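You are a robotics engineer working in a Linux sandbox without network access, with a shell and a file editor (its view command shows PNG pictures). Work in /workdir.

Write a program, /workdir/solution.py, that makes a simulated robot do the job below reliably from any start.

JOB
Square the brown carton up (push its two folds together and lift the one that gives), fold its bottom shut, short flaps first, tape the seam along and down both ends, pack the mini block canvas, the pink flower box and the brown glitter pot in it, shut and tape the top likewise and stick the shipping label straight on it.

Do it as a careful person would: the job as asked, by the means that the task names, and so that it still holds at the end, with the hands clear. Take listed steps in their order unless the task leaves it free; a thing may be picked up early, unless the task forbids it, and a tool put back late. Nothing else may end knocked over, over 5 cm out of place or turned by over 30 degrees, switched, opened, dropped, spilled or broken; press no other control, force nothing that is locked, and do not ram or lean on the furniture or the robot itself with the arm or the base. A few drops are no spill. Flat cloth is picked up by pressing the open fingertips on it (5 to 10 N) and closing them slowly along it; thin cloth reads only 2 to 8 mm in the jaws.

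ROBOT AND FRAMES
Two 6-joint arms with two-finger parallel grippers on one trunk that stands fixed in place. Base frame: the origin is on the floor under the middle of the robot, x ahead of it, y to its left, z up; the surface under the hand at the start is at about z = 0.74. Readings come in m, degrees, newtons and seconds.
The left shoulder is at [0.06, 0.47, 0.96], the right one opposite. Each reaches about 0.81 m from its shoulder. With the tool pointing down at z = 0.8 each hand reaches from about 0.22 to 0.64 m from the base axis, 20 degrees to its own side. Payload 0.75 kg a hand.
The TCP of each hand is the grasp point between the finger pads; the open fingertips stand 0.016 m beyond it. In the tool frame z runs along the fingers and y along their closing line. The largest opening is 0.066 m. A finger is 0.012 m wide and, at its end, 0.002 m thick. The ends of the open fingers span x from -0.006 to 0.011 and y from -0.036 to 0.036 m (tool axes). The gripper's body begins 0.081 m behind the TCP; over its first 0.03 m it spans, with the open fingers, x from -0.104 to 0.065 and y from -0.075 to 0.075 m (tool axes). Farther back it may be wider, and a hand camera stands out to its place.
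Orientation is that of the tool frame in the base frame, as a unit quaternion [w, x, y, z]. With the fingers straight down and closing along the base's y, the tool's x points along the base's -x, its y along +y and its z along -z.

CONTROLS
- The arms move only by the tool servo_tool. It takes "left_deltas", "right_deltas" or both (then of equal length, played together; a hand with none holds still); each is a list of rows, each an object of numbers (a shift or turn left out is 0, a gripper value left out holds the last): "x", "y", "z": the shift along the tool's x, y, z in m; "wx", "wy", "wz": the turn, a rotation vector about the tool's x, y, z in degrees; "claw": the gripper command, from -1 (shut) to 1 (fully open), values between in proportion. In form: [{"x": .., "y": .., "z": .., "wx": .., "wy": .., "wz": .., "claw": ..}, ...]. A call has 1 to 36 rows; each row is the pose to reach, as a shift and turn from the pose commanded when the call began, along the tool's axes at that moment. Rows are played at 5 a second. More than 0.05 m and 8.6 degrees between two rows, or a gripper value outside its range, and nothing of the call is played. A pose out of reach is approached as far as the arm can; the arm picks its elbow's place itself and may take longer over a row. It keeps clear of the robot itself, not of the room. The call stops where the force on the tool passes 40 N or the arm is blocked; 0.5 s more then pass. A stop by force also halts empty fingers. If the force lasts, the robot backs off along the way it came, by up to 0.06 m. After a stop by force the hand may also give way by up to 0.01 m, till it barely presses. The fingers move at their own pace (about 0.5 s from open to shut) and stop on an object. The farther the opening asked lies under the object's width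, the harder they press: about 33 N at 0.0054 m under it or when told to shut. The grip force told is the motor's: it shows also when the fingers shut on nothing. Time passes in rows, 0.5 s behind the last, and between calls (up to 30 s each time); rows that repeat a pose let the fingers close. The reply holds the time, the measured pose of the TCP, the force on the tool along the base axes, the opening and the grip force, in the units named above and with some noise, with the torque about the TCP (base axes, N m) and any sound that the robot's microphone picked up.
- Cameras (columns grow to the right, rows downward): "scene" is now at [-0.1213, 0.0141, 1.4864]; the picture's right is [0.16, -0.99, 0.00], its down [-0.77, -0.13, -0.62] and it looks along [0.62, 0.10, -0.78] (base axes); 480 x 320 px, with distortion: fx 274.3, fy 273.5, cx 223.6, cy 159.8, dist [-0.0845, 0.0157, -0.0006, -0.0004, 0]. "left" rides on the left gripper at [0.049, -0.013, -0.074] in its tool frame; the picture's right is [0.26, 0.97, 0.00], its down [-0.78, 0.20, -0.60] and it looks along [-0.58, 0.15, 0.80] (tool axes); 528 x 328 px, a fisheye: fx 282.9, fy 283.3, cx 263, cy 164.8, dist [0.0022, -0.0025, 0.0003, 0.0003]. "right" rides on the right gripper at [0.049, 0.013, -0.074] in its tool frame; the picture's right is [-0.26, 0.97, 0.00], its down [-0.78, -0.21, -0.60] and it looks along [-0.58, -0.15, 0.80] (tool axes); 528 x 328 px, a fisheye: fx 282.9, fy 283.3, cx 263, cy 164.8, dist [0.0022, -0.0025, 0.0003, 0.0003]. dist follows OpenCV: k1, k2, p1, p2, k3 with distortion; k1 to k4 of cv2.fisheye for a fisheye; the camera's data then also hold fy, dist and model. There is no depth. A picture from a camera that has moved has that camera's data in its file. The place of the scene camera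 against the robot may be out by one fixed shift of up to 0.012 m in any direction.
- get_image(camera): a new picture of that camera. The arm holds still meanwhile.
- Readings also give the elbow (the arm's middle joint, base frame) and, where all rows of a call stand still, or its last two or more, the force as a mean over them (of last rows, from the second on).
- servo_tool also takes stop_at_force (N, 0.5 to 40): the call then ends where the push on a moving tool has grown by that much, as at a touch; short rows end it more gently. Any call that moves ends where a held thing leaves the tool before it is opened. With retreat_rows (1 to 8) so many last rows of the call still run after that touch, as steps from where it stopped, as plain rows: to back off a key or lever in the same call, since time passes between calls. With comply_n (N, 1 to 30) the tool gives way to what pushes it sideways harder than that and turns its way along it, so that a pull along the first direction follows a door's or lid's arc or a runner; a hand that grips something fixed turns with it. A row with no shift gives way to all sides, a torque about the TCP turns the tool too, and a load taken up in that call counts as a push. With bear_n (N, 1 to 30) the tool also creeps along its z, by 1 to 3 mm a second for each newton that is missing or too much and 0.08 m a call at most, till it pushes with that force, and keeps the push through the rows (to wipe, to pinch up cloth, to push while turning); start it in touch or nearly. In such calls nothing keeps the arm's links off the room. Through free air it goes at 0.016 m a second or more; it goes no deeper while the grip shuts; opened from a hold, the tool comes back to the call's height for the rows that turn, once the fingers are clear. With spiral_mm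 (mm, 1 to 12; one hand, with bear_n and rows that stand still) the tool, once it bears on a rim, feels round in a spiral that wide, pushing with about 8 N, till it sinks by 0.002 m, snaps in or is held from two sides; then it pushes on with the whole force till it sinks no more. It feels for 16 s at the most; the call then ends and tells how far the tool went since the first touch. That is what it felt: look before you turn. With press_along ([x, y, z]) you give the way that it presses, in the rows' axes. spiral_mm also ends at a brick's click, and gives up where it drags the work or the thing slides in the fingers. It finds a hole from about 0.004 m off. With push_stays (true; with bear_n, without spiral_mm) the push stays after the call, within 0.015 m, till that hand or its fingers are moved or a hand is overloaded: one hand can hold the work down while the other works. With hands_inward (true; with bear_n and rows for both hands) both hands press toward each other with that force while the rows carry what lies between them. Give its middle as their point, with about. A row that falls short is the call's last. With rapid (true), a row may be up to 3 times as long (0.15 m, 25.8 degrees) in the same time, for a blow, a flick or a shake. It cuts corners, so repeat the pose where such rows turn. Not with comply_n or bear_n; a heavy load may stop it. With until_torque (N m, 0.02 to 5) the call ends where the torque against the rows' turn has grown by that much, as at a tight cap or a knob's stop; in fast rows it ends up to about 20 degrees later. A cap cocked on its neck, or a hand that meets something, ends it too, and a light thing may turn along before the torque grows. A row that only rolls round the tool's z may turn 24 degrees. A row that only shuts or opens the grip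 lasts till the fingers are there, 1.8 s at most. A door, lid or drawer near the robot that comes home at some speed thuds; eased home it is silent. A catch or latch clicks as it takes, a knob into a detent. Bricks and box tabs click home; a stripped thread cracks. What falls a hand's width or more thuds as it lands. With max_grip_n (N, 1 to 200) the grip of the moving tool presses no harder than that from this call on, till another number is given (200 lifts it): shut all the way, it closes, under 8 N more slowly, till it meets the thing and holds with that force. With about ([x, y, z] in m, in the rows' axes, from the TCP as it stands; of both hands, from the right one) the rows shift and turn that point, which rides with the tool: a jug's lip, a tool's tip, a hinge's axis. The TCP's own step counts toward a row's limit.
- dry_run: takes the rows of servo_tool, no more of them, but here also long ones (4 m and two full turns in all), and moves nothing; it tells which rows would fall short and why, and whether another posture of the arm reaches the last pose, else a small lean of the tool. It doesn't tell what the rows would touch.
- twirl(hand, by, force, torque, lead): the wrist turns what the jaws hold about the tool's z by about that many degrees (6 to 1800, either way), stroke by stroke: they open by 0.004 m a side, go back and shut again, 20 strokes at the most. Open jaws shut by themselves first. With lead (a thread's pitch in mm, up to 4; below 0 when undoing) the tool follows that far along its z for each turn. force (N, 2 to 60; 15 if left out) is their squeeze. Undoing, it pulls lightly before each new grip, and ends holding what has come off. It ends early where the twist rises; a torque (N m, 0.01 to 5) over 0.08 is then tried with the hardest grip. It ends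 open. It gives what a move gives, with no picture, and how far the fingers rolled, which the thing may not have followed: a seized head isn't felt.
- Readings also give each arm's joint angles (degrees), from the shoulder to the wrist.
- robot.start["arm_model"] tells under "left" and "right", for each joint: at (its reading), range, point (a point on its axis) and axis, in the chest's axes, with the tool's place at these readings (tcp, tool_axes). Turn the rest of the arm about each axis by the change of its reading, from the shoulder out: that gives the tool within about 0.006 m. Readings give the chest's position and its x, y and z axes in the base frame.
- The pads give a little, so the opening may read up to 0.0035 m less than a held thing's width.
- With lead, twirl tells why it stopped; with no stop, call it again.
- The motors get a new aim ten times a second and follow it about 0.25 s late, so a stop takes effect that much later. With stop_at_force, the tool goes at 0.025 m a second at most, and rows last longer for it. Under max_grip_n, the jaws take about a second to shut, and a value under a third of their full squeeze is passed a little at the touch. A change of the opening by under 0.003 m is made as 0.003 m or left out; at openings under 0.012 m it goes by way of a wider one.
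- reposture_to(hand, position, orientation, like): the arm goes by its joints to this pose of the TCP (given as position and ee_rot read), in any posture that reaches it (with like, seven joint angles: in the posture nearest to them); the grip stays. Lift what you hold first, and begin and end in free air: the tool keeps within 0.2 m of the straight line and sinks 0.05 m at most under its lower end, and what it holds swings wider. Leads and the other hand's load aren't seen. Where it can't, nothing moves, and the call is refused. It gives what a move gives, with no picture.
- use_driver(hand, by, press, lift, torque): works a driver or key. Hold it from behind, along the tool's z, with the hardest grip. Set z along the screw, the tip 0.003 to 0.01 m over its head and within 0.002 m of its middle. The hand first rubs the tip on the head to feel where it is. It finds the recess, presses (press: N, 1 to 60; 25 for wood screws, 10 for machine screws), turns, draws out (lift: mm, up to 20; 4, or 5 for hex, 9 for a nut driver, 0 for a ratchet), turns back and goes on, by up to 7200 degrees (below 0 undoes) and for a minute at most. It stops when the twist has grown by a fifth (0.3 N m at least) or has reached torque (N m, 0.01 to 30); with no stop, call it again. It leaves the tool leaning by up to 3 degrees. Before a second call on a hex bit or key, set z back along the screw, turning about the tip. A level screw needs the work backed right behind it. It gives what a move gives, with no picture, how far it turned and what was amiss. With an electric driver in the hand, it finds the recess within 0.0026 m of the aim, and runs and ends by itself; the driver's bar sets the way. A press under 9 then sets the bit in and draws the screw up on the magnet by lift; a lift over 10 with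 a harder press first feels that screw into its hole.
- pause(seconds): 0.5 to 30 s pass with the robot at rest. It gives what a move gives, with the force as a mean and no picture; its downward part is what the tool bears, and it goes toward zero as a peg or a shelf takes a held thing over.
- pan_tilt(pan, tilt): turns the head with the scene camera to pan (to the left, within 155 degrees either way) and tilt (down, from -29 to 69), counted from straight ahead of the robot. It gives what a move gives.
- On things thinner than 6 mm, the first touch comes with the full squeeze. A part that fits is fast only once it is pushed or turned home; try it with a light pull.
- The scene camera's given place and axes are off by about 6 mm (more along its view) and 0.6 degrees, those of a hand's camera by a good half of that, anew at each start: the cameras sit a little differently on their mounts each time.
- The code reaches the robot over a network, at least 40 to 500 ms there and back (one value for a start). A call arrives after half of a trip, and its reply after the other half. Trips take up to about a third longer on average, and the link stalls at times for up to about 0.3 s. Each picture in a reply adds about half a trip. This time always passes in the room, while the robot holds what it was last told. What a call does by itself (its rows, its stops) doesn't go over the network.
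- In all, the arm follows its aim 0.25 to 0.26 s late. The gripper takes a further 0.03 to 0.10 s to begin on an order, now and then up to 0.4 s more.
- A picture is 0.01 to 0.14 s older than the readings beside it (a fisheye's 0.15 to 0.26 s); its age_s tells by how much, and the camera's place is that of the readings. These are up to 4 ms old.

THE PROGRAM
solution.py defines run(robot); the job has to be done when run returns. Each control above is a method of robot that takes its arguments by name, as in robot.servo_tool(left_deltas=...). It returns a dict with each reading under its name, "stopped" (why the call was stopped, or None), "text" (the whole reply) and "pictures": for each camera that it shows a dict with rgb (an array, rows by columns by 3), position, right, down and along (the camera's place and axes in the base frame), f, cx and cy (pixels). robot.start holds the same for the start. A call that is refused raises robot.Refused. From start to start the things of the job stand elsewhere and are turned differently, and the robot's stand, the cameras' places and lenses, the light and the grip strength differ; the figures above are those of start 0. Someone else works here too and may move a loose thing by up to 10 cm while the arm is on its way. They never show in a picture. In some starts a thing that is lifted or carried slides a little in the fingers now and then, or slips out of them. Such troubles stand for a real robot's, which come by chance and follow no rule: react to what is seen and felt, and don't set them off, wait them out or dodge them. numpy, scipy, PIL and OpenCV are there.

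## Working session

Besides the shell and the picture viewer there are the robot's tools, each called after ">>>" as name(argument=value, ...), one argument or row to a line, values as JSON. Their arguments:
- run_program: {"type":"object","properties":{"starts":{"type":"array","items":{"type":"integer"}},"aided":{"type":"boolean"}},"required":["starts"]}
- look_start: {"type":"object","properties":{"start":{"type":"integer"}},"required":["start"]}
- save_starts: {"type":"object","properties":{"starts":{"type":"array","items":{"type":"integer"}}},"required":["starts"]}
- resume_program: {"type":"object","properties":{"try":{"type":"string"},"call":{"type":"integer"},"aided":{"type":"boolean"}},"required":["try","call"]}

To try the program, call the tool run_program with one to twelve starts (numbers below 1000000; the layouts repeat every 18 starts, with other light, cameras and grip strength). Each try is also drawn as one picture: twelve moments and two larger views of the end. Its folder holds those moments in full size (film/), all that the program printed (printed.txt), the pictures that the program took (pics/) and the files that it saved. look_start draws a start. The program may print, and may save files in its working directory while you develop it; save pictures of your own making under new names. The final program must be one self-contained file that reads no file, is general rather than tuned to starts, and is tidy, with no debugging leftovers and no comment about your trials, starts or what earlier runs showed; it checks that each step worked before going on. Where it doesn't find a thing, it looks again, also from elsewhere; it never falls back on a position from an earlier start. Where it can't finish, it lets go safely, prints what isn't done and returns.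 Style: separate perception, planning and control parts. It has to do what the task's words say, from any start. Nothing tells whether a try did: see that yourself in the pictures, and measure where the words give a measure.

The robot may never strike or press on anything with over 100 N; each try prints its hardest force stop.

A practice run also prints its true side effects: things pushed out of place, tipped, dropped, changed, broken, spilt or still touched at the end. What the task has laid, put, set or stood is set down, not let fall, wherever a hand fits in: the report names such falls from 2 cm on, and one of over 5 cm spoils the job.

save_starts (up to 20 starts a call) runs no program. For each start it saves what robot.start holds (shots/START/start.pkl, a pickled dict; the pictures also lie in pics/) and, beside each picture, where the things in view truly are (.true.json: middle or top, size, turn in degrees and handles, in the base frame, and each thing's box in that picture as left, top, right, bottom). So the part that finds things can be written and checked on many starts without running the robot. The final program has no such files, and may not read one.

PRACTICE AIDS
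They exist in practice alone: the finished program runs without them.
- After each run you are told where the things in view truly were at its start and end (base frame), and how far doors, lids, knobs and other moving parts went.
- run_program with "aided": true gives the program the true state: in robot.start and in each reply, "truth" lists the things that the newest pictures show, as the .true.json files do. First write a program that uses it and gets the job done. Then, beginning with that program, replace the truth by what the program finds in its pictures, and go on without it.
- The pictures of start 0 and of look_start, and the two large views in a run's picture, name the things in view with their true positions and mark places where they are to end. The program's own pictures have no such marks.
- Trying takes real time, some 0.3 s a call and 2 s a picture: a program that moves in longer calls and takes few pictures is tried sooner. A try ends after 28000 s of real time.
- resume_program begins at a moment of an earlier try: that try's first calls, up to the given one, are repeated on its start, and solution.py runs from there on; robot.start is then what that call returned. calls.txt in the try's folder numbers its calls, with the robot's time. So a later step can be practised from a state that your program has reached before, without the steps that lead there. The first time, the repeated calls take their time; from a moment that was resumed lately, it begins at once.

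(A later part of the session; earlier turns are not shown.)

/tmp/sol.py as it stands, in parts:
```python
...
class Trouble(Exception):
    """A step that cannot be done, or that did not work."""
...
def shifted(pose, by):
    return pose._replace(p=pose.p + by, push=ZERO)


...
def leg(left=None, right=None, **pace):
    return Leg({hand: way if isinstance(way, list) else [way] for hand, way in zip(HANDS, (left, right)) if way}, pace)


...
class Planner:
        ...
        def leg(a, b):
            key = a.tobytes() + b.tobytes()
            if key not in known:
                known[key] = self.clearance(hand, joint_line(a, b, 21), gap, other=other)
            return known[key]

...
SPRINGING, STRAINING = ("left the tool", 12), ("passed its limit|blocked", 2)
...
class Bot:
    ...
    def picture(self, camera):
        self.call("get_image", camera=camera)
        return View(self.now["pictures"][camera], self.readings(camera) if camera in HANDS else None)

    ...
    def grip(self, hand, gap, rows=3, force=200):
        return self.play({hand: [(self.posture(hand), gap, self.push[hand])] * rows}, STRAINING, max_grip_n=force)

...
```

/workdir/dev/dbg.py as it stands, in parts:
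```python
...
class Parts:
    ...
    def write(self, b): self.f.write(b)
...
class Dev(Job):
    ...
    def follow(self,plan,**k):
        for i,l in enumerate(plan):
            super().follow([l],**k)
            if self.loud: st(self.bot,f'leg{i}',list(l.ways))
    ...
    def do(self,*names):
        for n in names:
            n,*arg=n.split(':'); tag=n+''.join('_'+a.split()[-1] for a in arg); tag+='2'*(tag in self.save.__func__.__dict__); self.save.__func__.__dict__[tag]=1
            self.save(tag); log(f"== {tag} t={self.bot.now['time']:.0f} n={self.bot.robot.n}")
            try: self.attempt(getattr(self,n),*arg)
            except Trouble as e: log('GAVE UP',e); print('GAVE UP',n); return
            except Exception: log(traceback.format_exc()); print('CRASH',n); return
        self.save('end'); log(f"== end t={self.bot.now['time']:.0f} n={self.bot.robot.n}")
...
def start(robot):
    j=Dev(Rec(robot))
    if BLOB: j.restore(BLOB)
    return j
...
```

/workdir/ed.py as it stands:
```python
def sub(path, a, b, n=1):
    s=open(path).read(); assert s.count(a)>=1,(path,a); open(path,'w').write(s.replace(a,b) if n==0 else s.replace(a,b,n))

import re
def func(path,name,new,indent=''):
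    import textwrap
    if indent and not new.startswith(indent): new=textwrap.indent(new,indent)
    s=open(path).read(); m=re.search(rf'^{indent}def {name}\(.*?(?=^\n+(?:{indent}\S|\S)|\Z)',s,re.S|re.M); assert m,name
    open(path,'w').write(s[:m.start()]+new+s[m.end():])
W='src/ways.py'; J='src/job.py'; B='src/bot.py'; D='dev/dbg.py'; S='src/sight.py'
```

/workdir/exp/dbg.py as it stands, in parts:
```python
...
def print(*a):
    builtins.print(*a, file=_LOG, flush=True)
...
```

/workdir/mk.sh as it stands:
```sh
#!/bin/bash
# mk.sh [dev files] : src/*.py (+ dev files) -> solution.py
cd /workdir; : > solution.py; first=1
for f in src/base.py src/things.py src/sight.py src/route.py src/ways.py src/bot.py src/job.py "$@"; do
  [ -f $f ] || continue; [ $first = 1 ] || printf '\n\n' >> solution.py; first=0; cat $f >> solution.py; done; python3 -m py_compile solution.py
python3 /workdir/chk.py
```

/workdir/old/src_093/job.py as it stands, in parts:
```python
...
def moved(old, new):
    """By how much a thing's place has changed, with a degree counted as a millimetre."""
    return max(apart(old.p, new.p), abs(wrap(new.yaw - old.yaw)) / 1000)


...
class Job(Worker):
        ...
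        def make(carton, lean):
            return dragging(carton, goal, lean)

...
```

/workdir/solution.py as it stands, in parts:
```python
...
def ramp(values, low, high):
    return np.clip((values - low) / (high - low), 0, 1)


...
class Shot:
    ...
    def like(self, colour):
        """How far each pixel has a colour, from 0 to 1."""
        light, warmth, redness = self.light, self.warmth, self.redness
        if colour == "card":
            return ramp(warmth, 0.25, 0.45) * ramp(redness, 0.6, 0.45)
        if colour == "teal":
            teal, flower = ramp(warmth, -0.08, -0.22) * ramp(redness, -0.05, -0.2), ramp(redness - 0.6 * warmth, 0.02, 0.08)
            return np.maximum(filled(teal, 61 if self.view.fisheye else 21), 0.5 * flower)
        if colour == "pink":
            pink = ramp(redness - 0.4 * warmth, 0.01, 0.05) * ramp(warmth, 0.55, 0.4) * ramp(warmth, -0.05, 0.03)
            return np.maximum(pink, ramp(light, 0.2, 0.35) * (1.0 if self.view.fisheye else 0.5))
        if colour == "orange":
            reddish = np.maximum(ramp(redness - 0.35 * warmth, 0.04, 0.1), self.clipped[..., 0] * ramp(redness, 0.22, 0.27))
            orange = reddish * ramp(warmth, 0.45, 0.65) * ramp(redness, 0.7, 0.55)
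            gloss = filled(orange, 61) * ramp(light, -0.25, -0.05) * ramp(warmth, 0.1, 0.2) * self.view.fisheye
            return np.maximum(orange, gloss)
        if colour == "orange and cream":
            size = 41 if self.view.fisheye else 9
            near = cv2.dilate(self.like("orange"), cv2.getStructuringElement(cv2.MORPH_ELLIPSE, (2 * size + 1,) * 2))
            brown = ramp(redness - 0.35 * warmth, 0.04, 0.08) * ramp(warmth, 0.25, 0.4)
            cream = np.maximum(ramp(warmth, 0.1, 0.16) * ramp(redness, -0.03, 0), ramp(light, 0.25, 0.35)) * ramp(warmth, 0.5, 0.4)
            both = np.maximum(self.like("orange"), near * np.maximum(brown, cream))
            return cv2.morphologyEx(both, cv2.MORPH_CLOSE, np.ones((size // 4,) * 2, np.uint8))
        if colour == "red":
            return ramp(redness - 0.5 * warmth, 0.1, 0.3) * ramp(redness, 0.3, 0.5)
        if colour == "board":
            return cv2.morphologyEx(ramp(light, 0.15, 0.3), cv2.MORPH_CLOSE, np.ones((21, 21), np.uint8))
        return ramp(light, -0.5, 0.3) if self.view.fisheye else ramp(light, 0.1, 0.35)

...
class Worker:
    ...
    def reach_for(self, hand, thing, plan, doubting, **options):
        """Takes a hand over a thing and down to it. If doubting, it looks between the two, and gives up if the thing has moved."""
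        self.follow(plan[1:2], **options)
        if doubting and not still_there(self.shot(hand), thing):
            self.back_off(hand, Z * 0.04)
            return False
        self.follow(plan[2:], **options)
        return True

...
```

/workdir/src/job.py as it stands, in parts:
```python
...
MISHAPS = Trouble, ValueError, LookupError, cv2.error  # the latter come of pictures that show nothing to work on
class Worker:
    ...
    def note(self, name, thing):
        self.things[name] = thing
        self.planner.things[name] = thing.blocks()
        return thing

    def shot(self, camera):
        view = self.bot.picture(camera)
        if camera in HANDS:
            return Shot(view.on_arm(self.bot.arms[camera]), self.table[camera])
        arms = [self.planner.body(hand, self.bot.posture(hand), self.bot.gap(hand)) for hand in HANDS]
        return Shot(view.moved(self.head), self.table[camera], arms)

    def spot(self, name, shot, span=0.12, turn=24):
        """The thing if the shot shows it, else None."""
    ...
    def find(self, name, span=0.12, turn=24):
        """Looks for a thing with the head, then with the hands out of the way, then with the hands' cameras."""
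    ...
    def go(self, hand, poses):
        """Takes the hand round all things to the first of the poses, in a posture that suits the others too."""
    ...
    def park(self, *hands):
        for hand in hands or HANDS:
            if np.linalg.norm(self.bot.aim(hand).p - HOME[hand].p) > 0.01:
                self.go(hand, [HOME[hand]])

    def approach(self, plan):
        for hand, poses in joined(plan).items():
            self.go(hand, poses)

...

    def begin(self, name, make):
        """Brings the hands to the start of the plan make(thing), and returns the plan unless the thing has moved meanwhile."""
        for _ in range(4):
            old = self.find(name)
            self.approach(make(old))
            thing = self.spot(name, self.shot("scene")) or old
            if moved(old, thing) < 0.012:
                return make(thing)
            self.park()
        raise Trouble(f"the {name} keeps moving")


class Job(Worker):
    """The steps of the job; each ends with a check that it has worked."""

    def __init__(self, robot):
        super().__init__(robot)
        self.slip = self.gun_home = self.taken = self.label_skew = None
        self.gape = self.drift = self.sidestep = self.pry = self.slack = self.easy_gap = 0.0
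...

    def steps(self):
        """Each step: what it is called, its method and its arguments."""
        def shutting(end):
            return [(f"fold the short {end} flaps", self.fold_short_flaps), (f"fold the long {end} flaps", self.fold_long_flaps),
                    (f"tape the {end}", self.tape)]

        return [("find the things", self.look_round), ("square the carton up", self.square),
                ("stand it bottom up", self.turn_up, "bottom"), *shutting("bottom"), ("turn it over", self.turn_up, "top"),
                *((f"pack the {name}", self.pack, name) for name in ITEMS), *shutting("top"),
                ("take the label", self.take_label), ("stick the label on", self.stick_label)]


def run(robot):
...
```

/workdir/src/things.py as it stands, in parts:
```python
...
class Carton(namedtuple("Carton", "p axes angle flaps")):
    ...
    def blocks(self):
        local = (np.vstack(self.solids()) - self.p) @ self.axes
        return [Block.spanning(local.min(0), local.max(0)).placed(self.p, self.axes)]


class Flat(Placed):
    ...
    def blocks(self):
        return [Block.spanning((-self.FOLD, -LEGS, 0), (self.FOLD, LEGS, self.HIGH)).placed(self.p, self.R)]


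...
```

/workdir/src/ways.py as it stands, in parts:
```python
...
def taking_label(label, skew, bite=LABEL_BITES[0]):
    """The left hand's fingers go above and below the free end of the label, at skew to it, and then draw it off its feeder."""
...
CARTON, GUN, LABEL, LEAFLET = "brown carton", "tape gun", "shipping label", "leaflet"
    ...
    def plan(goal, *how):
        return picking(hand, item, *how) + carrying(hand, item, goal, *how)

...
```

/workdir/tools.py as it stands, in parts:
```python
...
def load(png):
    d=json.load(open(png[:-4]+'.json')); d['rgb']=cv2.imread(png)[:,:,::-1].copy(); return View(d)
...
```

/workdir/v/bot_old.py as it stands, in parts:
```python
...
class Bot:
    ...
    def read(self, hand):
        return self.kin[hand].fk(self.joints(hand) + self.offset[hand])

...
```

```bash
cd /workdir; awk '/== take_label/{f=1} f' runs/156_start238/log.txt | head -12 | cut -c1-110; ls runs/156_start238/pics | grep png | tail -4 | tr '\n' ' '; python3 - <<'E'
import cv2,glob,numpy as np
f=sorted(glob.glob('/workdir/runs/156_start238/pics/*scene.png'),key=lambda x:int(x.split('/')[-1].split('_')[0]))[-3:-1]
cv2.imwrite('/workdir/v/a.png',np.hstack([cv2.resize(cv2.imread(x)[90:230,150:360],None,fx=2.5,fy=2.5,interpolation=cv2.INTER_CUBIC) for x in f]))
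E
```

```text
== take_label t=1506 n=793
   see n=794 carton [ 0.383 -0.204] 113 s0.82 err[-7.  3.  2.] -0 tilt0 btf=90 bw=92 ftf=90 ltf=93 lw=88 rtf=9
   see n=795  label [0.589 0.077] 0 s0.83 err[-6.  2.  0.] 0
   choose 1.0 [-0.0] 0s
   see n=796  label [0.589 0.077] 0 s0.83 err[-6.  2.  0.] 0
   see n=798  label [0.59  0.077] -0 s0.63 err[-5.  2.  0.] -0
== stick_label t=1522 n=803
   see n=804 carton [ 0.383 -0.205] 113 s0.78 err[-7.  3.  2.] -0 tilt0 btf=90 bw=92 ftf=90 ltf=93 lw=88 rtf=9
   see n=807 carton [ 0.299 -0.221] 90 s0.38 err[-91. -14.   2.] -23 tilt0 btf=90 bw=92 ftf=90 ltf=93 lw=88 rt
   see n=811 carton [ 0.383 -0.204] 113 s0.83 err[-7.  3.  2.] -0 tilt0 btf=90 bw=92 ftf=90 ltf=93 rtf=98 rw=8
   see n=815 carton [ 0.299 -0.221] 90 s0.38 err[-91. -14.   2.] -23 tilt0 btf=90 bw=92 ftf=90 ltf=93 lw=88 rt
   see n=819 carton [ 0.383 -0.204] 113 s0.83 err[-7.  3.  2.] 0 tilt0 btf=90 bw=92 ftf=90 ltf=93 rtf=98 rw=88
984_scene.png 988_scene.png 992_scene.png 996_scene.png 
```

View /workdir/v/a.png

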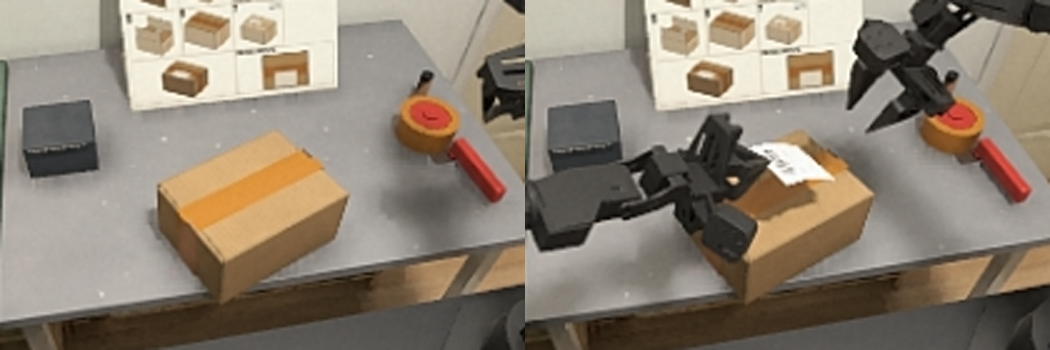

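```bash
cd /workdir && python3 - <<'E'
from ed import *
func(J,'begin','''    def begin(self, name, make):
        """Brings the hands to the start of the plan make(thing), and returns the plan.

        If the thing seems to have moved meanwhile, they go back for a clear view, since they may only have hidden it.
        """
        thing, hidden = self.find(name), False
        for _ in range(4):
            self.approach(make(thing))
            seen = not hidden and self.spot(name, self.shot("scene")) or thing
            if moved(thing, seen) < 0.012:
                return make(seen)
            self.note(name, thing)
            self.planner.things[name] += seen.blocks()
            self.park()
            old, thing = thing, self.find(name)
            hidden = moved(old, thing) < 0.012
        raise Trouble(f"the {name} keeps moving")
''','    ')
E
sed -n '/    def begin/,/^class Job/p' src/job.py | tail -8; grep -n -A4 "def blocks" src/things.py | grep return | cut -c1-100; sed -n '/^def run/,$p' src/job.py
```

```text
            self.planner.things[name] += seen.blocks()
            self.park()
            old, thing = thing, self.find(name)
            hidden = moved(old, thing) < 0.012
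        raise Trouble(f"the {name} keeps moving")


class Job(Worker):
130-        return [Block.spanning(local.min(0), local.max(0)).placed(self.p, self.axes)]
163-        return [Block.spanning((-self.FOLD, -LEGS, 0), (self.FOLD, LEGS, self.HIGH)).placed(self
199-        return [Block(self.p + Z * self.size[2] / 2, rot(Z, self.yaw), self.size / 2)]
265-        return [block.placed(self.p, self.R) for block in self.BLOCKS]
281-        return [Block.spanning(low, high).placed(self.p, self.R)
299-        return [board.placed(self.p, self.R @ rot(Y, slope))]
def run(robot):
    job = Job(robot)
    steps = job.steps()
    for k, (_, *step) in enumerate(steps):
        try:
            job.attempt(*step)
        except MISHAPS as trouble:
            print(f"Stopped, because {trouble}. Not done: " + ", ".join(words for words, *_ in steps[k:]) + ".")
            return
    print("The job is done.")
```

```bash
cd /workdir && sed -n '/^def taking_label/,/^def labelling/p' src/ways.py | head -34; sed -n '/^def labelling/,/^def /p' src/ways.py | head -32
```

```text
def taking_label(label, skew, bite=LABEL_BITES[0]):
    """The left hand's fingers go above and below the free end of the label, at skew to it, and then draw it off its feeder."""
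    def pose(inward, z=0.0, gap=None):
        return tip_at(label.at((inward - Label.HALF[0], 0, z)), tool(label.yaw + skew, 74, 90), SHUT_TIP, gap)

    return [leg(left=pose(-0.05, 0.05, 0.025)), leg(left=pose(-0.02), hold=1), leg(left=pose(bite), step=0.008, hold=2),
            leg(left=[pose(0, 0.005), pose(-0.03, 0.01), pose(-0.09, 0.02), pose(-0.1, 0.1)], step=0.008)]


def label_on(carton):
    """The label in its place, lengthwise on the near long flap."""
    return Label(carton.at(0, -0.03, LID), carton.yaw)


def labelling(label, skew=0):
def labelling(label, skew=0):
    """The left hand lays the label down, far end first; the right hand holds it while the left one lets go, and presses it on."""
    def laying(s, z, lean, gap=None):
        return tip_at(label.at((s, 0, z)), tool(label.yaw + 180 + skew, lean, 90), SHUT_TIP, gap)

    def holding(s, z, force=0.0):
        return tip_at(label.at((s, 0, z + 0.004)), tool(label.yaw - 30, 26, -30), OPEN_TIP, 0.04, -Z * force)

    def dabbing(s, z, force=0.0):
        return tip_at(label.at((s, 0, z)), tool(label.yaw, 5), OPEN_TIP, 0.04, -Z * force)

    return [leg(laying(0.05, 0.11, 70), holding(-0.1, 0.1)),
            leg(left=[laying(0.033, 0.07, 70), laying(0.033, 0.055, 70), laying(0.038, 0.04, 70), laying(0.042, 0.025, 68),
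                      laying(0.044, 0.012, 65)], step=0.008, hold=1),
            leg(right=holding(-0.045, 0.05)), leg(right=[holding(-0.04, 0.004), holding(-0.04, -0.001, 9)], step=0.008, hold=2),
            leg(left=[laying(0.044, 0.012, 65, 0.012)] * 3 + [laying(0.075, 0.012, 65), laying(0.12, 0.06, 65)], step=0.008),
            leg(laying(0.2, 0.12, 65), holding(-0.04, 0.03)),
            *(leg(right=[dabbing(s, 0.014), dabbing(s, 0.004), *[dabbing(s, -0.001, 6)] * 3, dabbing(s, 0.014)], step=0.008)
              for s in np.linspace(-0.048, 0.048, 6)),
            leg(right=dabbing(0.048, 0.1))]


# ======================================================================================
# Planning: where the work is done
# ======================================================================================

CARTON, GUN, LABEL, LEAFLET = "brown carton", "tape gun", "shipping label", "leaflet"
ITEMS, POT = tuple(Item.SIZES), "brown glitter pot"
SQUARING_GOAL, LYING_SPOT = vec(0.40, -0.06, TABLE), vec(0.41, -0.18, TABLE)
# Places for the carton (x, y and yaw), and the plans that the hands have to reach there.
Site = namedtuple("Site", "places plans")
FOLDING = Site(list(itertools.product((0.385, 0.4), (-0.185, -0.17), (98, 95, 101))), [folding])
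```

```bash
cd /workdir && python3 - <<'E'
from ed import *
sub(J,'''    def steps(self):''','''    def put_label_back(self):
        """If the left hand still holds the label, lays it on its feeder."""
        if self.label_skew is not None:
            plan = taking_label(self.things[LABEL], self.label_skew)
            grasp = plan[2].ways["left"][0]
            self.go("left", [shifted(grasp, Z * 0.1)])
            self.follow([leg(left=shifted(grasp, Z * 0.008), step=0.008)], despite=SPRINGING)
            self.label_skew, self.planner.load["left"] = None, np.zeros((0, 3))
            self.bot.grip("left", 0.012)
            self.follow(plan[1::-1], despite=SPRINGING)
            self.park()

    def steps(self):''')
sub(J,'''        except MISHAPS as trouble:
            print(''','''        except MISHAPS as trouble:
            with contextlib.suppress(*MISHAPS):
                job.put_label_back()
            print(''')
open('dev/x_lab.py','w').write('''def run(robot):
    j=start(robot); j.straighten=lambda s: None; j.do('look_round','take_label'); j.put_label_back(); j.bot.picture('scene')
''')
E
./mk.sh dev/dbg.py dev/x_lab.py
```

```text
(no output)
```

>>> run_program(
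  starts=[238],
  aided=true,
)

```text
start 238: the program ran to its end; ended at 112 s after 63 calls; force stops 0; side effects: none; picture: runs/157_start238/film.png
truly, at the start (base frame, m): mini block canvas middle [0.368, -0.006, 0.757], turned -172.0 degrees; brown carton inside top [0.435, -0.19, 0.823], turned -90.0 degrees; pink flower box middle [0.5, 0.171, 0.757], turned -3.0 degrees; brown glitter pot middle [0.449, -0.041, 0.76], turned 13.0 degrees; shipping label middle [0.595, 0.075, 0.815], turned -90.0 degrees; brown carton front bottom flap middle [0.389, -0.19, 0.742], turned to 0.0 degrees (shut 90.0, open 0.0); brown carton left bottom flap middle [0.393, -0.16, 0.748], turned to 0.0 degrees (shut 90.0, open 0.0); brown carton back bottom flap middle [0.389, -0.35, 0.751], turned to 0.0 degrees (shut 90.0, open 0.0); brown carton left wall middle [0.485, -0.16, 0.748], turned to 2.0 degrees (shut 90.0, open 0.0); brown carton back wall middle [0.485, -0.35, 0.751], turned to 178.0 degrees (shut 90.0, open 0.0); brown carton left top flap middle [0.577, -0.16, 0.748], turned to 0.0 degrees (shut 90.0, open 0.0); brown carton front top flap middle [0.581, -0.19, 0.742], turned to 0.0 degrees (shut 90.0, open 0.0); brown carton back top flap middle [0.581, -0.35, 0.751], turned to 0.0 degrees (shut 90.0, open 0.0); label feeder middle [0.621, 0.075, 0.777], turned -90.0 degrees; carton leaflet middle [0.809, -0.27, 0.873], turned -90.0 degrees
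truly, at the end (base frame, m): brown carton middle [0.485, -0.19, 0.742], turned -90.0 degrees; mini block canvas middle [0.368, -0.006, 0.757], turned -172.0 degrees; brown carton inside top [0.435, -0.19, 0.823], turned -90.0 degrees; pink flower box middle [0.5, 0.171, 0.757], turned -3.0 degrees; brown glitter pot middle [0.449, -0.041, 0.76], turned 13.0 degrees; shipping label middle [0.594, 0.077, 0.816], turned -90.0 degrees; brown carton back bottom flap middle [0.389, -0.35, 0.751], turned to 0.0 degrees (shut 90.0, open 0.0); brown carton back wall middle [0.485, -0.35, 0.751], turned to 178.0 degrees (shut 90.0, open 0.0); red tape gun middle [0.514, -0.611, 0.769], turned 10.0 degrees; brown carton back top flap middle [0.581, -0.35, 0.751], turned to 0.0 degrees (shut 90.0, open 0.0); brown carton front bottom flap middle [0.389, -0.19, 0.742], turned to 0.0 degrees (shut 90.0, open 0.0); brown carton left bottom flap middle [0.393, -0.16, 0.748], turned to 0.0 degrees (shut 90.0, open 0.0); label feeder middle [0.621, 0.075, 0.777], turned -90.0 degrees
truly, parts that move: brown carton front bottom flap turns from 90 (shut) to 0 (open) degrees: 0 at the start, 0 to 0 on the way, 0 at the end; brown carton left bottom flap turns from 90 (shut) to 0 (open) degrees: 0 at the start, 0 to 0 on the way, 0 at the end; brown carton back bottom flap turns from 90 (shut) to 0 (open) degrees: 0 at the start, 0 to 0 on the way, 0 at the end; brown carton left wall turns from 90 (shut) to 0 (open) degrees: 2 at the start, 2 to 2 on the way, 2 at the end; brown carton back wall turns from 90 (shut) to 0 (open) degrees: 178 at the start, 178 to 178 on the way, 178 at the end; brown carton left top flap turns from 90 (shut) to 0 (open) degrees: 0 at the start, 0 to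 0 on the way, 0 at the end; brown carton front top flap turns from 90 (shut) to 0 (open) degrees: 0 at the start, 0 to 0 on the way, 0 at the end; brown carton back top flap turns from 90 (shut) to 0 (open) degrees: 0 at the start, 0 to 0 on the way, 0 at the end
```

```bash
cd /workdir && ./mk.sh && python3 -c "import ast;ast.parse(open('solution.py').read())" && awk 'length>130{print FILENAME": "FNR}' src/*.py; (python3 -m pyflakes solution.py 2>&1 | head -5); grep -n -E "truth|pickle|open\(" solution.py | head -3; cp solution.py old/final_158.py; rm -rf old/src158; cp -r src old/src158
```

```text
src/job.py: 142
src/sight.py: 86
python3.13: No module named pyflakes
```

```bash
cd /workdir && python3 - <<'E'
from ed import *
sub(J,'''"""Takes a hand over a thing and down to it. If doubting, it looks between the two, and gives up if the thing has moved."""''','''"""Takes a hand over a thing and down to it. If doubting, it looks on the way, and gives up if the thing has moved."""''')
sub(S,'''            cream = np.maximum(ramp(warmth, 0.1, 0.16) * ramp(redness, -0.03, 0), ramp(light, 0.25, 0.35)) * ramp(warmth, 0.5, 0.4)
            both = np.maximum(self.like("orange"), near * np.maximum(brown, cream))
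''','''            cream = np.maximum(ramp(warmth, 0.1, 0.16) * ramp(redness, -0.03, 0), ramp(light, 0.25, 0.35))
            both = np.maximum(self.like("orange"), near * np.maximum(brown, cream * ramp(warmth, 0.5, 0.4)))
''')
E
./mk.sh && python3 -c "import ast;ast.parse(open('solution.py').read())" && awk 'length>130{print FILENAME": "FNR}' src/*.py; cp solution.py old/final_158.py; rm -rf old/src158; cp -r src old/src158
```

```text
(no output)
```

>>> run_program(
  starts=[248,249,250,251,252,253,254,255,256,257,258,259],
)

```text
start 248: the program ran to its end; ended at 1378 s after 778 calls; force stops 0; side effects: none; picture: runs/158_start248/film.png
truly, at the start (base frame, m): brown carton middle [0.442, -0.103, 0.742], turned -109.0 degrees; mini block canvas middle [0.342, 0.115, 0.757], turned -80.0 degrees; brown carton inside top [0.395, -0.087, 0.823], turned -109.0 degrees; pink flower box middle [0.476, 0.231, 0.757], turned 53.0 degrees; brown glitter pot middle [0.446, 0.129, 0.76], turned 141.0 degrees; shipping label middle [0.598, 0.183, 0.815], turned -107.0 degrees; brown carton left wall middle [0.451, -0.074, 0.748], turned to 2.0 degrees (shut 90.0, open 0.0); brown carton left bottom flap middle [0.364, -0.044, 0.748], turned to 0.0 degrees (shut 90.0, open 0.0); brown carton front bottom flap middle [0.35, -0.072, 0.742], turned to 0.0 degrees (shut 90.0, open 0.0); brown carton back wall middle [0.39, -0.254, 0.751], turned to 178.0 degrees (shut 90.0, open 0.0); brown carton back bottom flap middle [0.298, -0.223, 0.751], turned to 0.0 degrees (shut 90.0, open 0.0); brown carton left top flap middle [0.539, -0.105, 0.748], turned to 0.0 degrees (shut 90.0, open 0.0); brown carton front top flap middle [0.533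, -0.134, 0.742], turned to 0.0 degrees (shut 90.0, open 0.0); brown carton back top flap middle [0.481, -0.285, 0.751], turned to 0.0 degrees (shut 90.0, open 0.0); label feeder middle [0.623, 0.175, 0.777], turned -107.0 degrees; carton leaflet middle [0.769, -0.191, 0.873], turned -90.0 degrees
truly, at the end (base frame, m): brown carton middle [0.46, -0.172, 0.797], turned -70.0 degrees; shipping label middle [0.353, -0.213, 0.855], turned -159.0 degrees; brown carton right top flap middle [0.408, -0.271, 0.846], turned to 94.3 degrees (shut 90.0, open 0.0); red tape gun middle [0.467, -0.48, 0.769], turned 11.0 degrees; brown carton right wall middle [0.424, -0.308, 0.797], turned to 87.6 degrees (shut 90.0, open 0.0); brown carton back top flap middle [0.347, -0.221, 0.853], turned to 90.3 degrees (shut 90.0, open 0.0); brown carton back wall middle [0.309, -0.235, 0.797], turned to 92.4 degrees (shut 90.0, open 0.0); brown carton front top flap middle [0.422, -0.186, 0.853], turned to 90.4 degrees (shut 90.0, open 0.0); brown carton left top flap middle [0.361, -0.136, 0.846], turned to 95.1 degrees (shut 90.0, open 0.0); label feeder middle [0.623, 0.175, 0.777], turned -107.0 degrees
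truly, parts that move: brown carton left wall turns from 90 (shut) to 0 (open) degrees: 2 at the start, 2 to 135 on the way, 87.6 at the end; brown carton left bottom flap turns from 90 (shut) to 0 (open) degrees: 0 at the start, 0 to 164.2 on the way, 89.8 at the end; brown carton front bottom flap turns from 90 (shut) to 0 (open) degrees: 0 at the start, -0.3 to 90.5 on the way, 90 at the end; brown carton back wall turns from 90 (shut) to 0 (open) degrees: 178 at the start, 45 to 178 on the way, 92.4 at the end; brown carton back bottom flap turns from 90 (shut) to 0 (open) degrees: 0 at the start, -1.4 to 90.5 on the way, 90 at the end; brown carton left top flap turns from 90 (shut) to 0 (open) degrees: 0 at the start, 0 to 164.1 on the way, 95.1 at the end; brown carton front top flap turns from 90 (shut) to 0 (open) degrees: 0 at the start, -0.9 to 90.4 on the way, 90.4 at the end; brown carton back top flap turns from 90 (shut) to 0 (open) degrees: 0 at the start, -1.8 to 90.4 on the way, 90.3 at the end
The job is done.

start 249: the program ran to its end; ended at 1451 s after 726 calls; force stops 0; side effects: none; picture: runs/158_start249/film.png
truly, at the start (base frame, m): brown carton middle [0.425, -0.116, 0.742], turned -74.0 degrees; mini block canvas middle [0.351, 0.064, 0.757], turned -97.0 degrees; brown carton inside top [0.377, -0.129, 0.823], turned -74.0 degrees; pink flower box middle [0.327, 0.185, 0.757], turned -151.0 degrees; brown glitter pot middle [0.449, 0.071, 0.76], turned 72.0 degrees; shipping label middle [0.533, 0.184, 0.815], turned -79.0 degrees; brown carton front bottom flap middle [0.332, -0.142, 0.742], turned to 0.0 degrees (shut 90.0, open 0.0); brown carton left bottom flap middle [0.328, -0.112, 0.748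], turned to 0.0 degrees (shut 90.0, open 0.0); brown carton left wall middle [0.417, -0.087, 0.748], turned to 2.0 degrees (shut 90.0, open 0.0); brown carton back bottom flap middle [0.375, -0.296, 0.751], turned to 0.0 degrees (shut 90.0, open 0.0); brown carton back wall middle [0.468, -0.27, 0.751], turned to 178.0 degrees (shut 90.0, open 0.0); brown carton left top flap middle [0.506, -0.062, 0.748], turned to 0.0 degrees (shut 90.0, open 0.0); brown carton front top flap middle [0.518, -0.09, 0.742], turned to 0.0 degrees (shut 90.0, open 0.0); brown carton back top flap middle [0.561, -0.243, 0.751], turned to 0.0 degrees (shut 90.0, open 0.0); carton leaflet middle [0.735, -0.188, 0.873], turned -87.0 degrees; label feeder middle [0.558, 0.189, 0.777], turned -79.0 degrees
truly, at the end (base frame, m): brown carton middle [0.463, -0.159, 0.797], turned -69.0 degrees; shipping label middle [0.355, -0.199, 0.855], turned -158.0 degrees; red tape gun middle [0.451, -0.519, 0.769], turned 9.0 degrees; brown carton right top flap middle [0.413, -0.259, 0.846], turned to 94.9 degrees (shut 90.0, open 0.0); brown carton right wall middle [0.429, -0.296, 0.797], turned to 87.7 degrees (shut 90.0, open 0.0); brown carton back top flap middle [0.351, -0.21, 0.853], turned to 90.3 degrees (shut 90.0, open 0.0); brown carton back wall middle [0.313, -0.225, 0.797], turned to 92.3 degrees (shut 90.0, open 0.0); label feeder middle [0.558, 0.189, 0.777], turned -79.0 degrees; brown carton front top flap middle [0.425, -0.174, 0.853], turned to 90.4 degrees (shut 90.0, open 0.0); brown carton left top flap middle [0.363, -0.125, 0.843], turned to 98.1 degrees (shut 90.0, open 0.0); brown carton left wall middle [0.347, -0.088, 0.797], turned to 87.7 degrees (shut 90.0, open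 0.0)
truly, parts that move: brown carton front bottom flap turns from 90 (shut) to 0 (open) degrees: 0 at the start, -0.3 to 90.6 on the way, 90 at the end; brown carton left bottom flap turns from 90 (shut) to 0 (open) degrees: 0 at the start, 0 to 166.2 on the way, 89.7 at the end; brown carton left wall turns from 90 (shut) to 0 (open) degrees: 2 at the start, 2 to 135 on the way, 87.7 at the end; brown carton back bottom flap turns from 90 (shut) to 0 (open) degrees: 0 at the start, -1 to 90.5 on the way, 90.1 at the end; brown carton back wall turns from 90 (shut) to 0 (open) degrees: 178 at the start, 45 to 178 on the way, 92.3 at the end; brown carton left top flap turns from 90 (shut) to 0 (open) degrees: 0 at the start, 0 to 168.6 on the way, 98.1 at the end; brown carton front top flap turns from 90 (shut) to 0 (open) degrees: 0 at the start, -1.7 to 90.5 on the way, 90.4 at the end; brown carton back top flap turns from 90 (shut) to 0 (open) degrees: 0 at the start, -1.8 to 90.4 on the way, 90.3 at the end
The job is done.

start 250: the program ran to its end; ended at 1893 s after 980 calls; force stops 0; side effects: none; picture: runs/158_start250/film.png
truly, at the start (base frame, m): brown carton middle [0.363, -0.181, 0.742], turned -79.0 degrees; mini block canvas middle [0.36, 0.059, 0.757], turned 124.0 degrees; brown carton inside top [0.315, -0.19, 0.823], turned -79.0 degrees; pink flower box middle [0.332, 0.204, 0.757], turned 126.0 degrees; brown glitter pot middle [0.481, 0.0, 0.76], turned 33.0 degrees; shipping label middle [0.555, 0.128, 0.815], turned -73.0 degrees; brown carton left wall middle [0.358, -0.151, 0.748], turned to 2.0 degrees (shut 90.0, open 0.0); brown carton left top flap middle [0.448, -0.134, 0.748], turned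 to 0.0 degrees (shut 90.0, open 0.0); brown carton left bottom flap middle [0.267, -0.169, 0.748], turned to 0.0 degrees (shut 90.0, open 0.0); brown carton front top flap middle [0.458, -0.162, 0.742], turned to 0.0 degrees (shut 90.0, open 0.0); brown carton front bottom flap middle [0.269, -0.199, 0.742], turned to 0.0 degrees (shut 90.0, open 0.0); brown carton back wall middle [0.394, -0.338, 0.751], turned to 178.0 degrees (shut 90.0, open 0.0); brown carton back top flap middle [0.488, -0.319, 0.751], turned to 0.0 degrees (shut 90.0, open 0.0); brown carton back bottom flap middle [0.299, -0.356, 0.751], turned to 0.0 degrees (shut 90.0, open 0.0); label feeder middle [0.579, 0.136, 0.777], turned -73.0 degrees; carton leaflet middle [0.713, -0.241, 0.873], turned -93.0 degrees
truly, at the end (base frame, m): brown carton middle [0.459, -0.157, 0.797], turned -69.0 degrees; shipping label middle [0.352, -0.192, 0.855], turned -158.0 degrees; red tape gun middle [0.404, -0.525, 0.769], turned 23.0 degrees; brown carton right top flap middle [0.409, -0.256, 0.844], turned to 96.6 degrees (shut 90.0, open 0.0); brown carton right wall middle [0.425, -0.294, 0.797], turned to 87.6 degrees (shut 90.0, open 0.0); brown carton back top flap middle [0.347, -0.207, 0.853], turned to 90.4 degrees (shut 90.0, open 0.0); brown carton back wall middle [0.309, -0.222, 0.797], turned to 92.4 degrees (shut 90.0, open 0.0); brown carton front top flap middle [0.421, -0.171, 0.853], turned to 90.4 degrees (shut 90.0, open 0.0); label feeder middle [0.579, 0.136, 0.777], turned -73.0 degrees; brown carton left top flap middle [0.36, -0.122, 0.844], turned to 97.3 degrees (shut 90.0, open 0.0); brown carton left wall middle [0.343, -0.085, 0.797], turned to 87.6 degrees (shut 90.0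, open 0.0)
truly, parts that move: brown carton left wall turns from 90 (shut) to 0 (open) degrees: 2 at the start, 2 to 135 on the way, 87.6 at the end; brown carton left top flap turns from 90 (shut) to 0 (open) degrees: 0 at the start, 0 to 167.2 on the way, 97.3 at the end; brown carton left bottom flap turns from 90 (shut) to 0 (open) degrees: 0 at the start, 0 to 165.3 on the way, 89.8 at the end; brown carton front top flap turns from 90 (shut) to 0 (open) degrees: 0 at the start, -1.6 to 90.5 on the way, 90.4 at the end; brown carton front bottom flap turns from 90 (shut) to 0 (open) degrees: 0 at the start, 0 to 90.5 on the way, 90 at the end; brown carton back wall turns from 90 (shut) to 0 (open) degrees: 178 at the start, 45 to 178 on the way, 92.4 at the end; brown carton back top flap turns from 90 (shut) to 0 (open) degrees: 0 at the start, -1.8 to 90.5 on the way, 90.4 at the end; brown carton back bottom flap turns from 90 (shut) to 0 (open) degrees: 0 at the start, 0 to 90.5 on the way, 90 at the end
The job is done.

start 251: the program ran to its end; ended at 1149 s after 609 calls; force stops 0; side effects: none; picture: runs/158_start251/film.png
truly, at the start (base frame, m): mini block canvas middle [0.448, 0.184, 0.757], turned 164.0 degrees; brown carton inside top [0.385, -0.09, 0.823], turned -90.0 degrees; pink flower box middle [0.35, 0.2, 0.757], turned -94.0 degrees; brown glitter pot middle [0.315, 0.11, 0.76], turned 0.0 degrees; shipping label middle [0.545, 0.175, 0.815], turned -90.0 degrees; brown carton left bottom flap middle [0.343, -0.06, 0.748], turned to 0.0 degrees (shut 90.0, open 0.0); brown carton front bottom flap middle [0.339, -0.09, 0.742], turned to 0.0 degrees (shut 90.0, open 0.0); label feeder middle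 [0.571, 0.175, 0.777], turned -90.0 degrees; brown carton left wall middle [0.435, -0.06, 0.748], turned to 2.0 degrees (shut 90.0, open 0.0); brown carton back bottom flap middle [0.339, -0.25, 0.751], turned to 0.0 degrees (shut 90.0, open 0.0); brown carton left top flap middle [0.527, -0.06, 0.748], turned to 0.0 degrees (shut 90.0, open 0.0); brown carton back wall middle [0.435, -0.25, 0.751], turned to 178.0 degrees (shut 90.0, open 0.0); brown carton front top flap middle [0.531, -0.09, 0.742], turned to 0.0 degrees (shut 90.0, open 0.0); brown carton back top flap middle [0.531, -0.25, 0.751], turned to 0.0 degrees (shut 90.0, open 0.0)
truly, at the end (base frame, m): brown carton middle [0.466, -0.159, 0.797], turned -70.0 degrees; shipping label middle [0.36, -0.196, 0.855], turned -158.0 degrees; red tape gun middle [0.459, -0.515, 0.769], turned 9.0 degrees; brown carton right top flap middle [0.414, -0.258, 0.846], turned to 95.1 degrees (shut 90.0, open 0.0); brown carton right wall middle [0.429, -0.296, 0.797], turned to 87.6 degrees (shut 90.0, open 0.0); brown carton back top flap middle [0.353, -0.208, 0.853], turned to 90.3 degrees (shut 90.0, open 0.0); brown carton back wall middle [0.315, -0.222, 0.797], turned to 92.4 degrees (shut 90.0, open 0.0); label feeder middle [0.571, 0.175, 0.777], turned -90.0 degrees; brown carton front top flap middle [0.428, -0.174, 0.853], turned to 90.3 degrees (shut 90.0, open 0.0); brown carton left top flap middle [0.367, -0.124, 0.847], turned to 93.6 degrees (shut 90.0, open 0.0); brown carton left wall middle [0.351, -0.086, 0.797], turned to 87.6 degrees (shut 90.0, open 0.0)
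truly, parts that move: brown carton left bottom flap turns from 90 (shut) to 0 (open) degrees: 0 at the start, 0 to 167.6 on the way, 89.7 at the end; brown carton front bottom flap turns from 90 (shut) to 0 (open) degrees: 0 at the start, -0.3 to 90.5 on the way, 90.1 at the end; brown carton left wall turns from 90 (shut) to 0 (open) degrees: 2 at the start, 2 to 135 on the way, 87.6 at the end; brown carton back bottom flap turns from 90 (shut) to 0 (open) degrees: 0 at the start, -1.1 to 90.4 on the way, 90.1 at the end; brown carton left top flap turns from 90 (shut) to 0 (open) degrees: 0 at the start, 0 to 164.6 on the way, 93.6 at the end; brown carton back wall turns from 90 (shut) to 0 (open) degrees: 178 at the start, 45 to 178 on the way, 92.4 at the end; brown carton front top flap turns from 90 (shut) to 0 (open) degrees: 0 at the start, -1 to 90.4 on the way, 90.3 at the end; brown carton back top flap turns from 90 (shut) to 0 (open) degrees: 0 at the start, -1.8 to 90.4 on the way, 90.3 at the end
The job is done.

start 252: the program ran to its end; ended at 1291 s after 644 calls; force stops 0; side effects: none; picture: runs/158_start252/film.png
truly, at the start (base frame, m): brown carton middle [0.422, -0.118, 0.742], turned -86.0 degrees; mini block canvas middle [0.333, 0.07, 0.757], turned -72.0 degrees; brown carton inside top [0.373, -0.122, 0.823], turned -86.0 degrees; pink flower box middle [0.364, 0.203, 0.757], turned -141.0 degrees; brown glitter pot middle [0.497, 0.037, 0.76], turned -91.0 degrees; shipping label middle [0.49, 0.184, 0.815], turned -94.0 degrees; brown carton front bottom flap middle [0.326, -0.125, 0.742], turned to 0.0 degrees (shut 90.0, open 0.0); brown carton left bottom flap middle [0.328, -0.095, 0.748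], turned to 0.0 degrees (shut 90.0, open 0.0); brown carton left wall middle [0.42, -0.088, 0.748], turned to 2.0 degrees (shut 90.0, open 0.0); brown carton back wall middle [0.435, -0.277, 0.751], turned to 178.0 degrees (shut 90.0, open 0.0); brown carton back bottom flap middle [0.339, -0.285, 0.751], turned to 0.0 degrees (shut 90.0, open 0.0); brown carton left top flap middle [0.512, -0.081, 0.748], turned to 0.0 degrees (shut 90.0, open 0.0); brown carton front top flap middle [0.519, -0.111, 0.742], turned to 0.0 degrees (shut 90.0, open 0.0); brown carton back top flap middle [0.531, -0.27, 0.751], turned to 0.0 degrees (shut 90.0, open 0.0); label feeder middle [0.516, 0.183, 0.777], turned -94.0 degrees; carton leaflet middle [0.728, -0.131, 0.873], turned -94.0 degrees
truly, at the end (base frame, m): brown carton middle [0.467, -0.182, 0.797], turned -67.0 degrees; shipping label middle [0.367, -0.221, 0.855], turned -156.0 degrees; brown carton right top flap middle [0.42, -0.283, 0.846], turned to 94.1 degrees (shut 90.0, open 0.0); brown carton right wall middle [0.437, -0.32, 0.797], turned to 87.6 degrees (shut 90.0, open 0.0); brown carton back top flap middle [0.357, -0.236, 0.853], turned to 90.3 degrees (shut 90.0, open 0.0); label feeder middle [0.516, 0.182, 0.777], turned -93.0 degrees; brown carton back wall middle [0.319, -0.252, 0.797], turned to 92.4 degrees (shut 90.0, open 0.0); red tape gun middle [0.535, -0.471, 0.769], turned -8.0 degrees; brown carton front top flap middle [0.43, -0.198, 0.853], turned to 90.4 degrees (shut 90.0, open 0.0); brown carton left top flap middle [0.367, -0.15, 0.845], turned to 95.3 degrees (shut 90.0, open 0.0)
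truly, parts that move: brown carton front bottom flap turns from 90 (shut) to 0 (open) degrees: 0 at the start, -0.1 to 90.4 on the way, 90.1 at the end; brown carton left bottom flap turns from 90 (shut) to 0 (open) degrees: 0 at the start, 0 to 162.6 on the way, 89.8 at the end; brown carton left wall turns from 90 (shut) to 0 (open) degrees: 2 at the start, 2 to 135 on the way, 87.6 at the end; brown carton back wall turns from 90 (shut) to 0 (open) degrees: 178 at the start, 45 to 178 on the way, 92.4 at the end; brown carton back bottom flap turns from 90 (shut) to 0 (open) degrees: 0 at the start, -0.5 to 90.4 on the way, 90.1 at the end; brown carton left top flap turns from 90 (shut) to 0 (open) degrees: 0 at the start, 0 to 164.4 on the way, 95.3 at the end; brown carton front top flap turns from 90 (shut) to 0 (open) degrees: 0 at the start, -0.2 to 90.4 on the way, 90.4 at the end; brown carton back top flap turns from 90 (shut) to 0 (open) degrees: 0 at the start, -1.8 to 90.4 on the way, 90.3 at the end
The job is done.

start 253: the program ran to its end; ended at 1339 s after 670 calls; force stops 0; side effects: none; picture: runs/158_start253/film.png
truly, at the start (base frame, m): brown carton middle [0.413, -0.122, 0.742], turned -94.0 degrees; mini block canvas middle [0.299, 0.066, 0.757], turned -100.0 degrees; brown carton inside top [0.363, -0.119, 0.823], turned -94.0 degrees; pink flower box middle [0.326, 0.215, 0.757], turned 162.0 degrees; brown glitter pot middle [0.41, 0.093, 0.76], turned -63.0 degrees; shipping label middle [0.556, 0.092, 0.815], turned -69.0 degrees; brown carton back wall middle [0.402, -0.282, 0.751], turned to 178.0 degrees (shut 90.0, open 0.0); brown carton back bottom flap middle [0.306, -0.275, 0.751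], turned to 0.0 degrees (shut 90.0, open 0.0); brown carton back top flap middle [0.498, -0.289, 0.751], turned to 0.0 degrees (shut 90.0, open 0.0); brown carton left wall middle [0.415, -0.092, 0.748], turned to 2.0 degrees (shut 90.0, open 0.0); brown carton front bottom flap middle [0.317, -0.116, 0.742], turned to 0.0 degrees (shut 90.0, open 0.0); brown carton left bottom flap middle [0.323, -0.086, 0.748], turned to 0.0 degrees (shut 90.0, open 0.0); brown carton front top flap middle [0.509, -0.129, 0.742], turned to 0.0 degrees (shut 90.0, open 0.0); brown carton left top flap middle [0.507, -0.099, 0.748], turned to 0.0 degrees (shut 90.0, open 0.0); carton leaflet middle [0.666, -0.206, 0.873], turned -90.0 degrees; red tape gun middle [0.406, -0.531, 0.769], turned 13.0 degrees
truly, at the end (base frame, m): brown carton middle [0.459, -0.17, 0.797], turned -68.0 degrees; shipping label middle [0.349, -0.21, 0.855], turned -160.0 degrees; red tape gun middle [0.41, -0.532, 0.769], turned 12.0 degrees; brown carton right top flap middle [0.41, -0.27, 0.844], turned to 97.5 degrees (shut 90.0, open 0.0); brown carton right wall middle [0.426, -0.307, 0.797], turned to 87.7 degrees (shut 90.0, open 0.0); brown carton back top flap middle [0.347, -0.222, 0.853], turned to 90.4 degrees (shut 90.0, open 0.0); brown carton back wall middle [0.31, -0.237, 0.797], turned to 92.3 degrees (shut 90.0, open 0.0); brown carton front top flap middle [0.421, -0.185, 0.853], turned to 90.4 degrees (shut 90.0, open 0.0); brown carton left top flap middle [0.359, -0.137, 0.845], turned to 96.1 degrees (shut 90.0, open 0.0); label feeder middle [0.581, 0.102, 0.777], turned -69.0 degrees
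truly, parts that move: brown carton back wall turns from 90 (shut) to 0 (open) degrees: 178 at the start, 45 to 178 on the way, 92.3 at the end; brown carton back bottom flap turns from 90 (shut) to 0 (open) degrees: 0 at the start, -0.3 to 90.5 on the way, 90 at the end; brown carton back top flap turns from 90 (shut) to 0 (open) degrees: 0 at the start, -1.8 to 90.5 on the way, 90.4 at the end; brown carton left wall turns from 90 (shut) to 0 (open) degrees: 2 at the start, 2 to 135 on the way, 87.7 at the end; brown carton front bottom flap turns from 90 (shut) to 0 (open) degrees: 0 at the start, -0.2 to 90.4 on the way, 90 at the end; brown carton left bottom flap turns from 90 (shut) to 0 (open) degrees: 0 at the start, 0 to 165 on the way, 89.8 at the end; brown carton front top flap turns from 90 (shut) to 0 (open) degrees: 0 at the start, 0 to 90.4 on the way, 90.4 at the end; brown carton left top flap turns from 90 (shut) to 0 (open) degrees: 0 at the start, 0 to 163.6 on the way, 96.1 at the end
The job is done.

start 254: the program ran to its end; ended at 1377 s after 708 calls; force stops 0; side effects: none; picture: runs/158_start254/film.png
truly, at the start (base frame, m): brown carton middle [0.442, -0.074, 0.742], turned -91.0 degrees; mini block canvas middle [0.443, 0.181, 0.757], turned -56.0 degrees; brown carton inside top [0.392, -0.073, 0.823], turned -91.0 degrees; pink flower box middle [0.431, 0.28, 0.757], turned 92.0 degrees; brown glitter pot middle [0.542, 0.116, 0.76], turned 159.0 degrees; shipping label middle [0.549, 0.256, 0.815], turned -94.0 degrees; brown carton left bottom flap middle [0.35, -0.042, 0.748], turned to 0.0 degrees (shut 90.0, open 0.0); brown carton front bottom flap middle [0.346, -0.072, 0.742], turned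 to 0.0 degrees (shut 90.0, open 0.0); label feeder middle [0.575, 0.254, 0.777], turned -94.0 degrees; brown carton left wall middle [0.442, -0.044, 0.748], turned to 2.0 degrees (shut 90.0, open 0.0); brown carton back bottom flap middle [0.342, -0.232, 0.751], turned to 0.0 degrees (shut 90.0, open 0.0); brown carton back wall middle [0.438, -0.234, 0.751], turned to 178.0 degrees (shut 90.0, open 0.0); brown carton left top flap middle [0.535, -0.046, 0.748], turned to 0.0 degrees (shut 90.0, open 0.0); brown carton front top flap middle [0.538, -0.076, 0.742], turned to 0.0 degrees (shut 90.0, open 0.0); brown carton back top flap middle [0.535, -0.236, 0.751], turned to 0.0 degrees (shut 90.0, open 0.0); carton leaflet middle [0.715, -0.061, 0.873], turned -95.0 degrees
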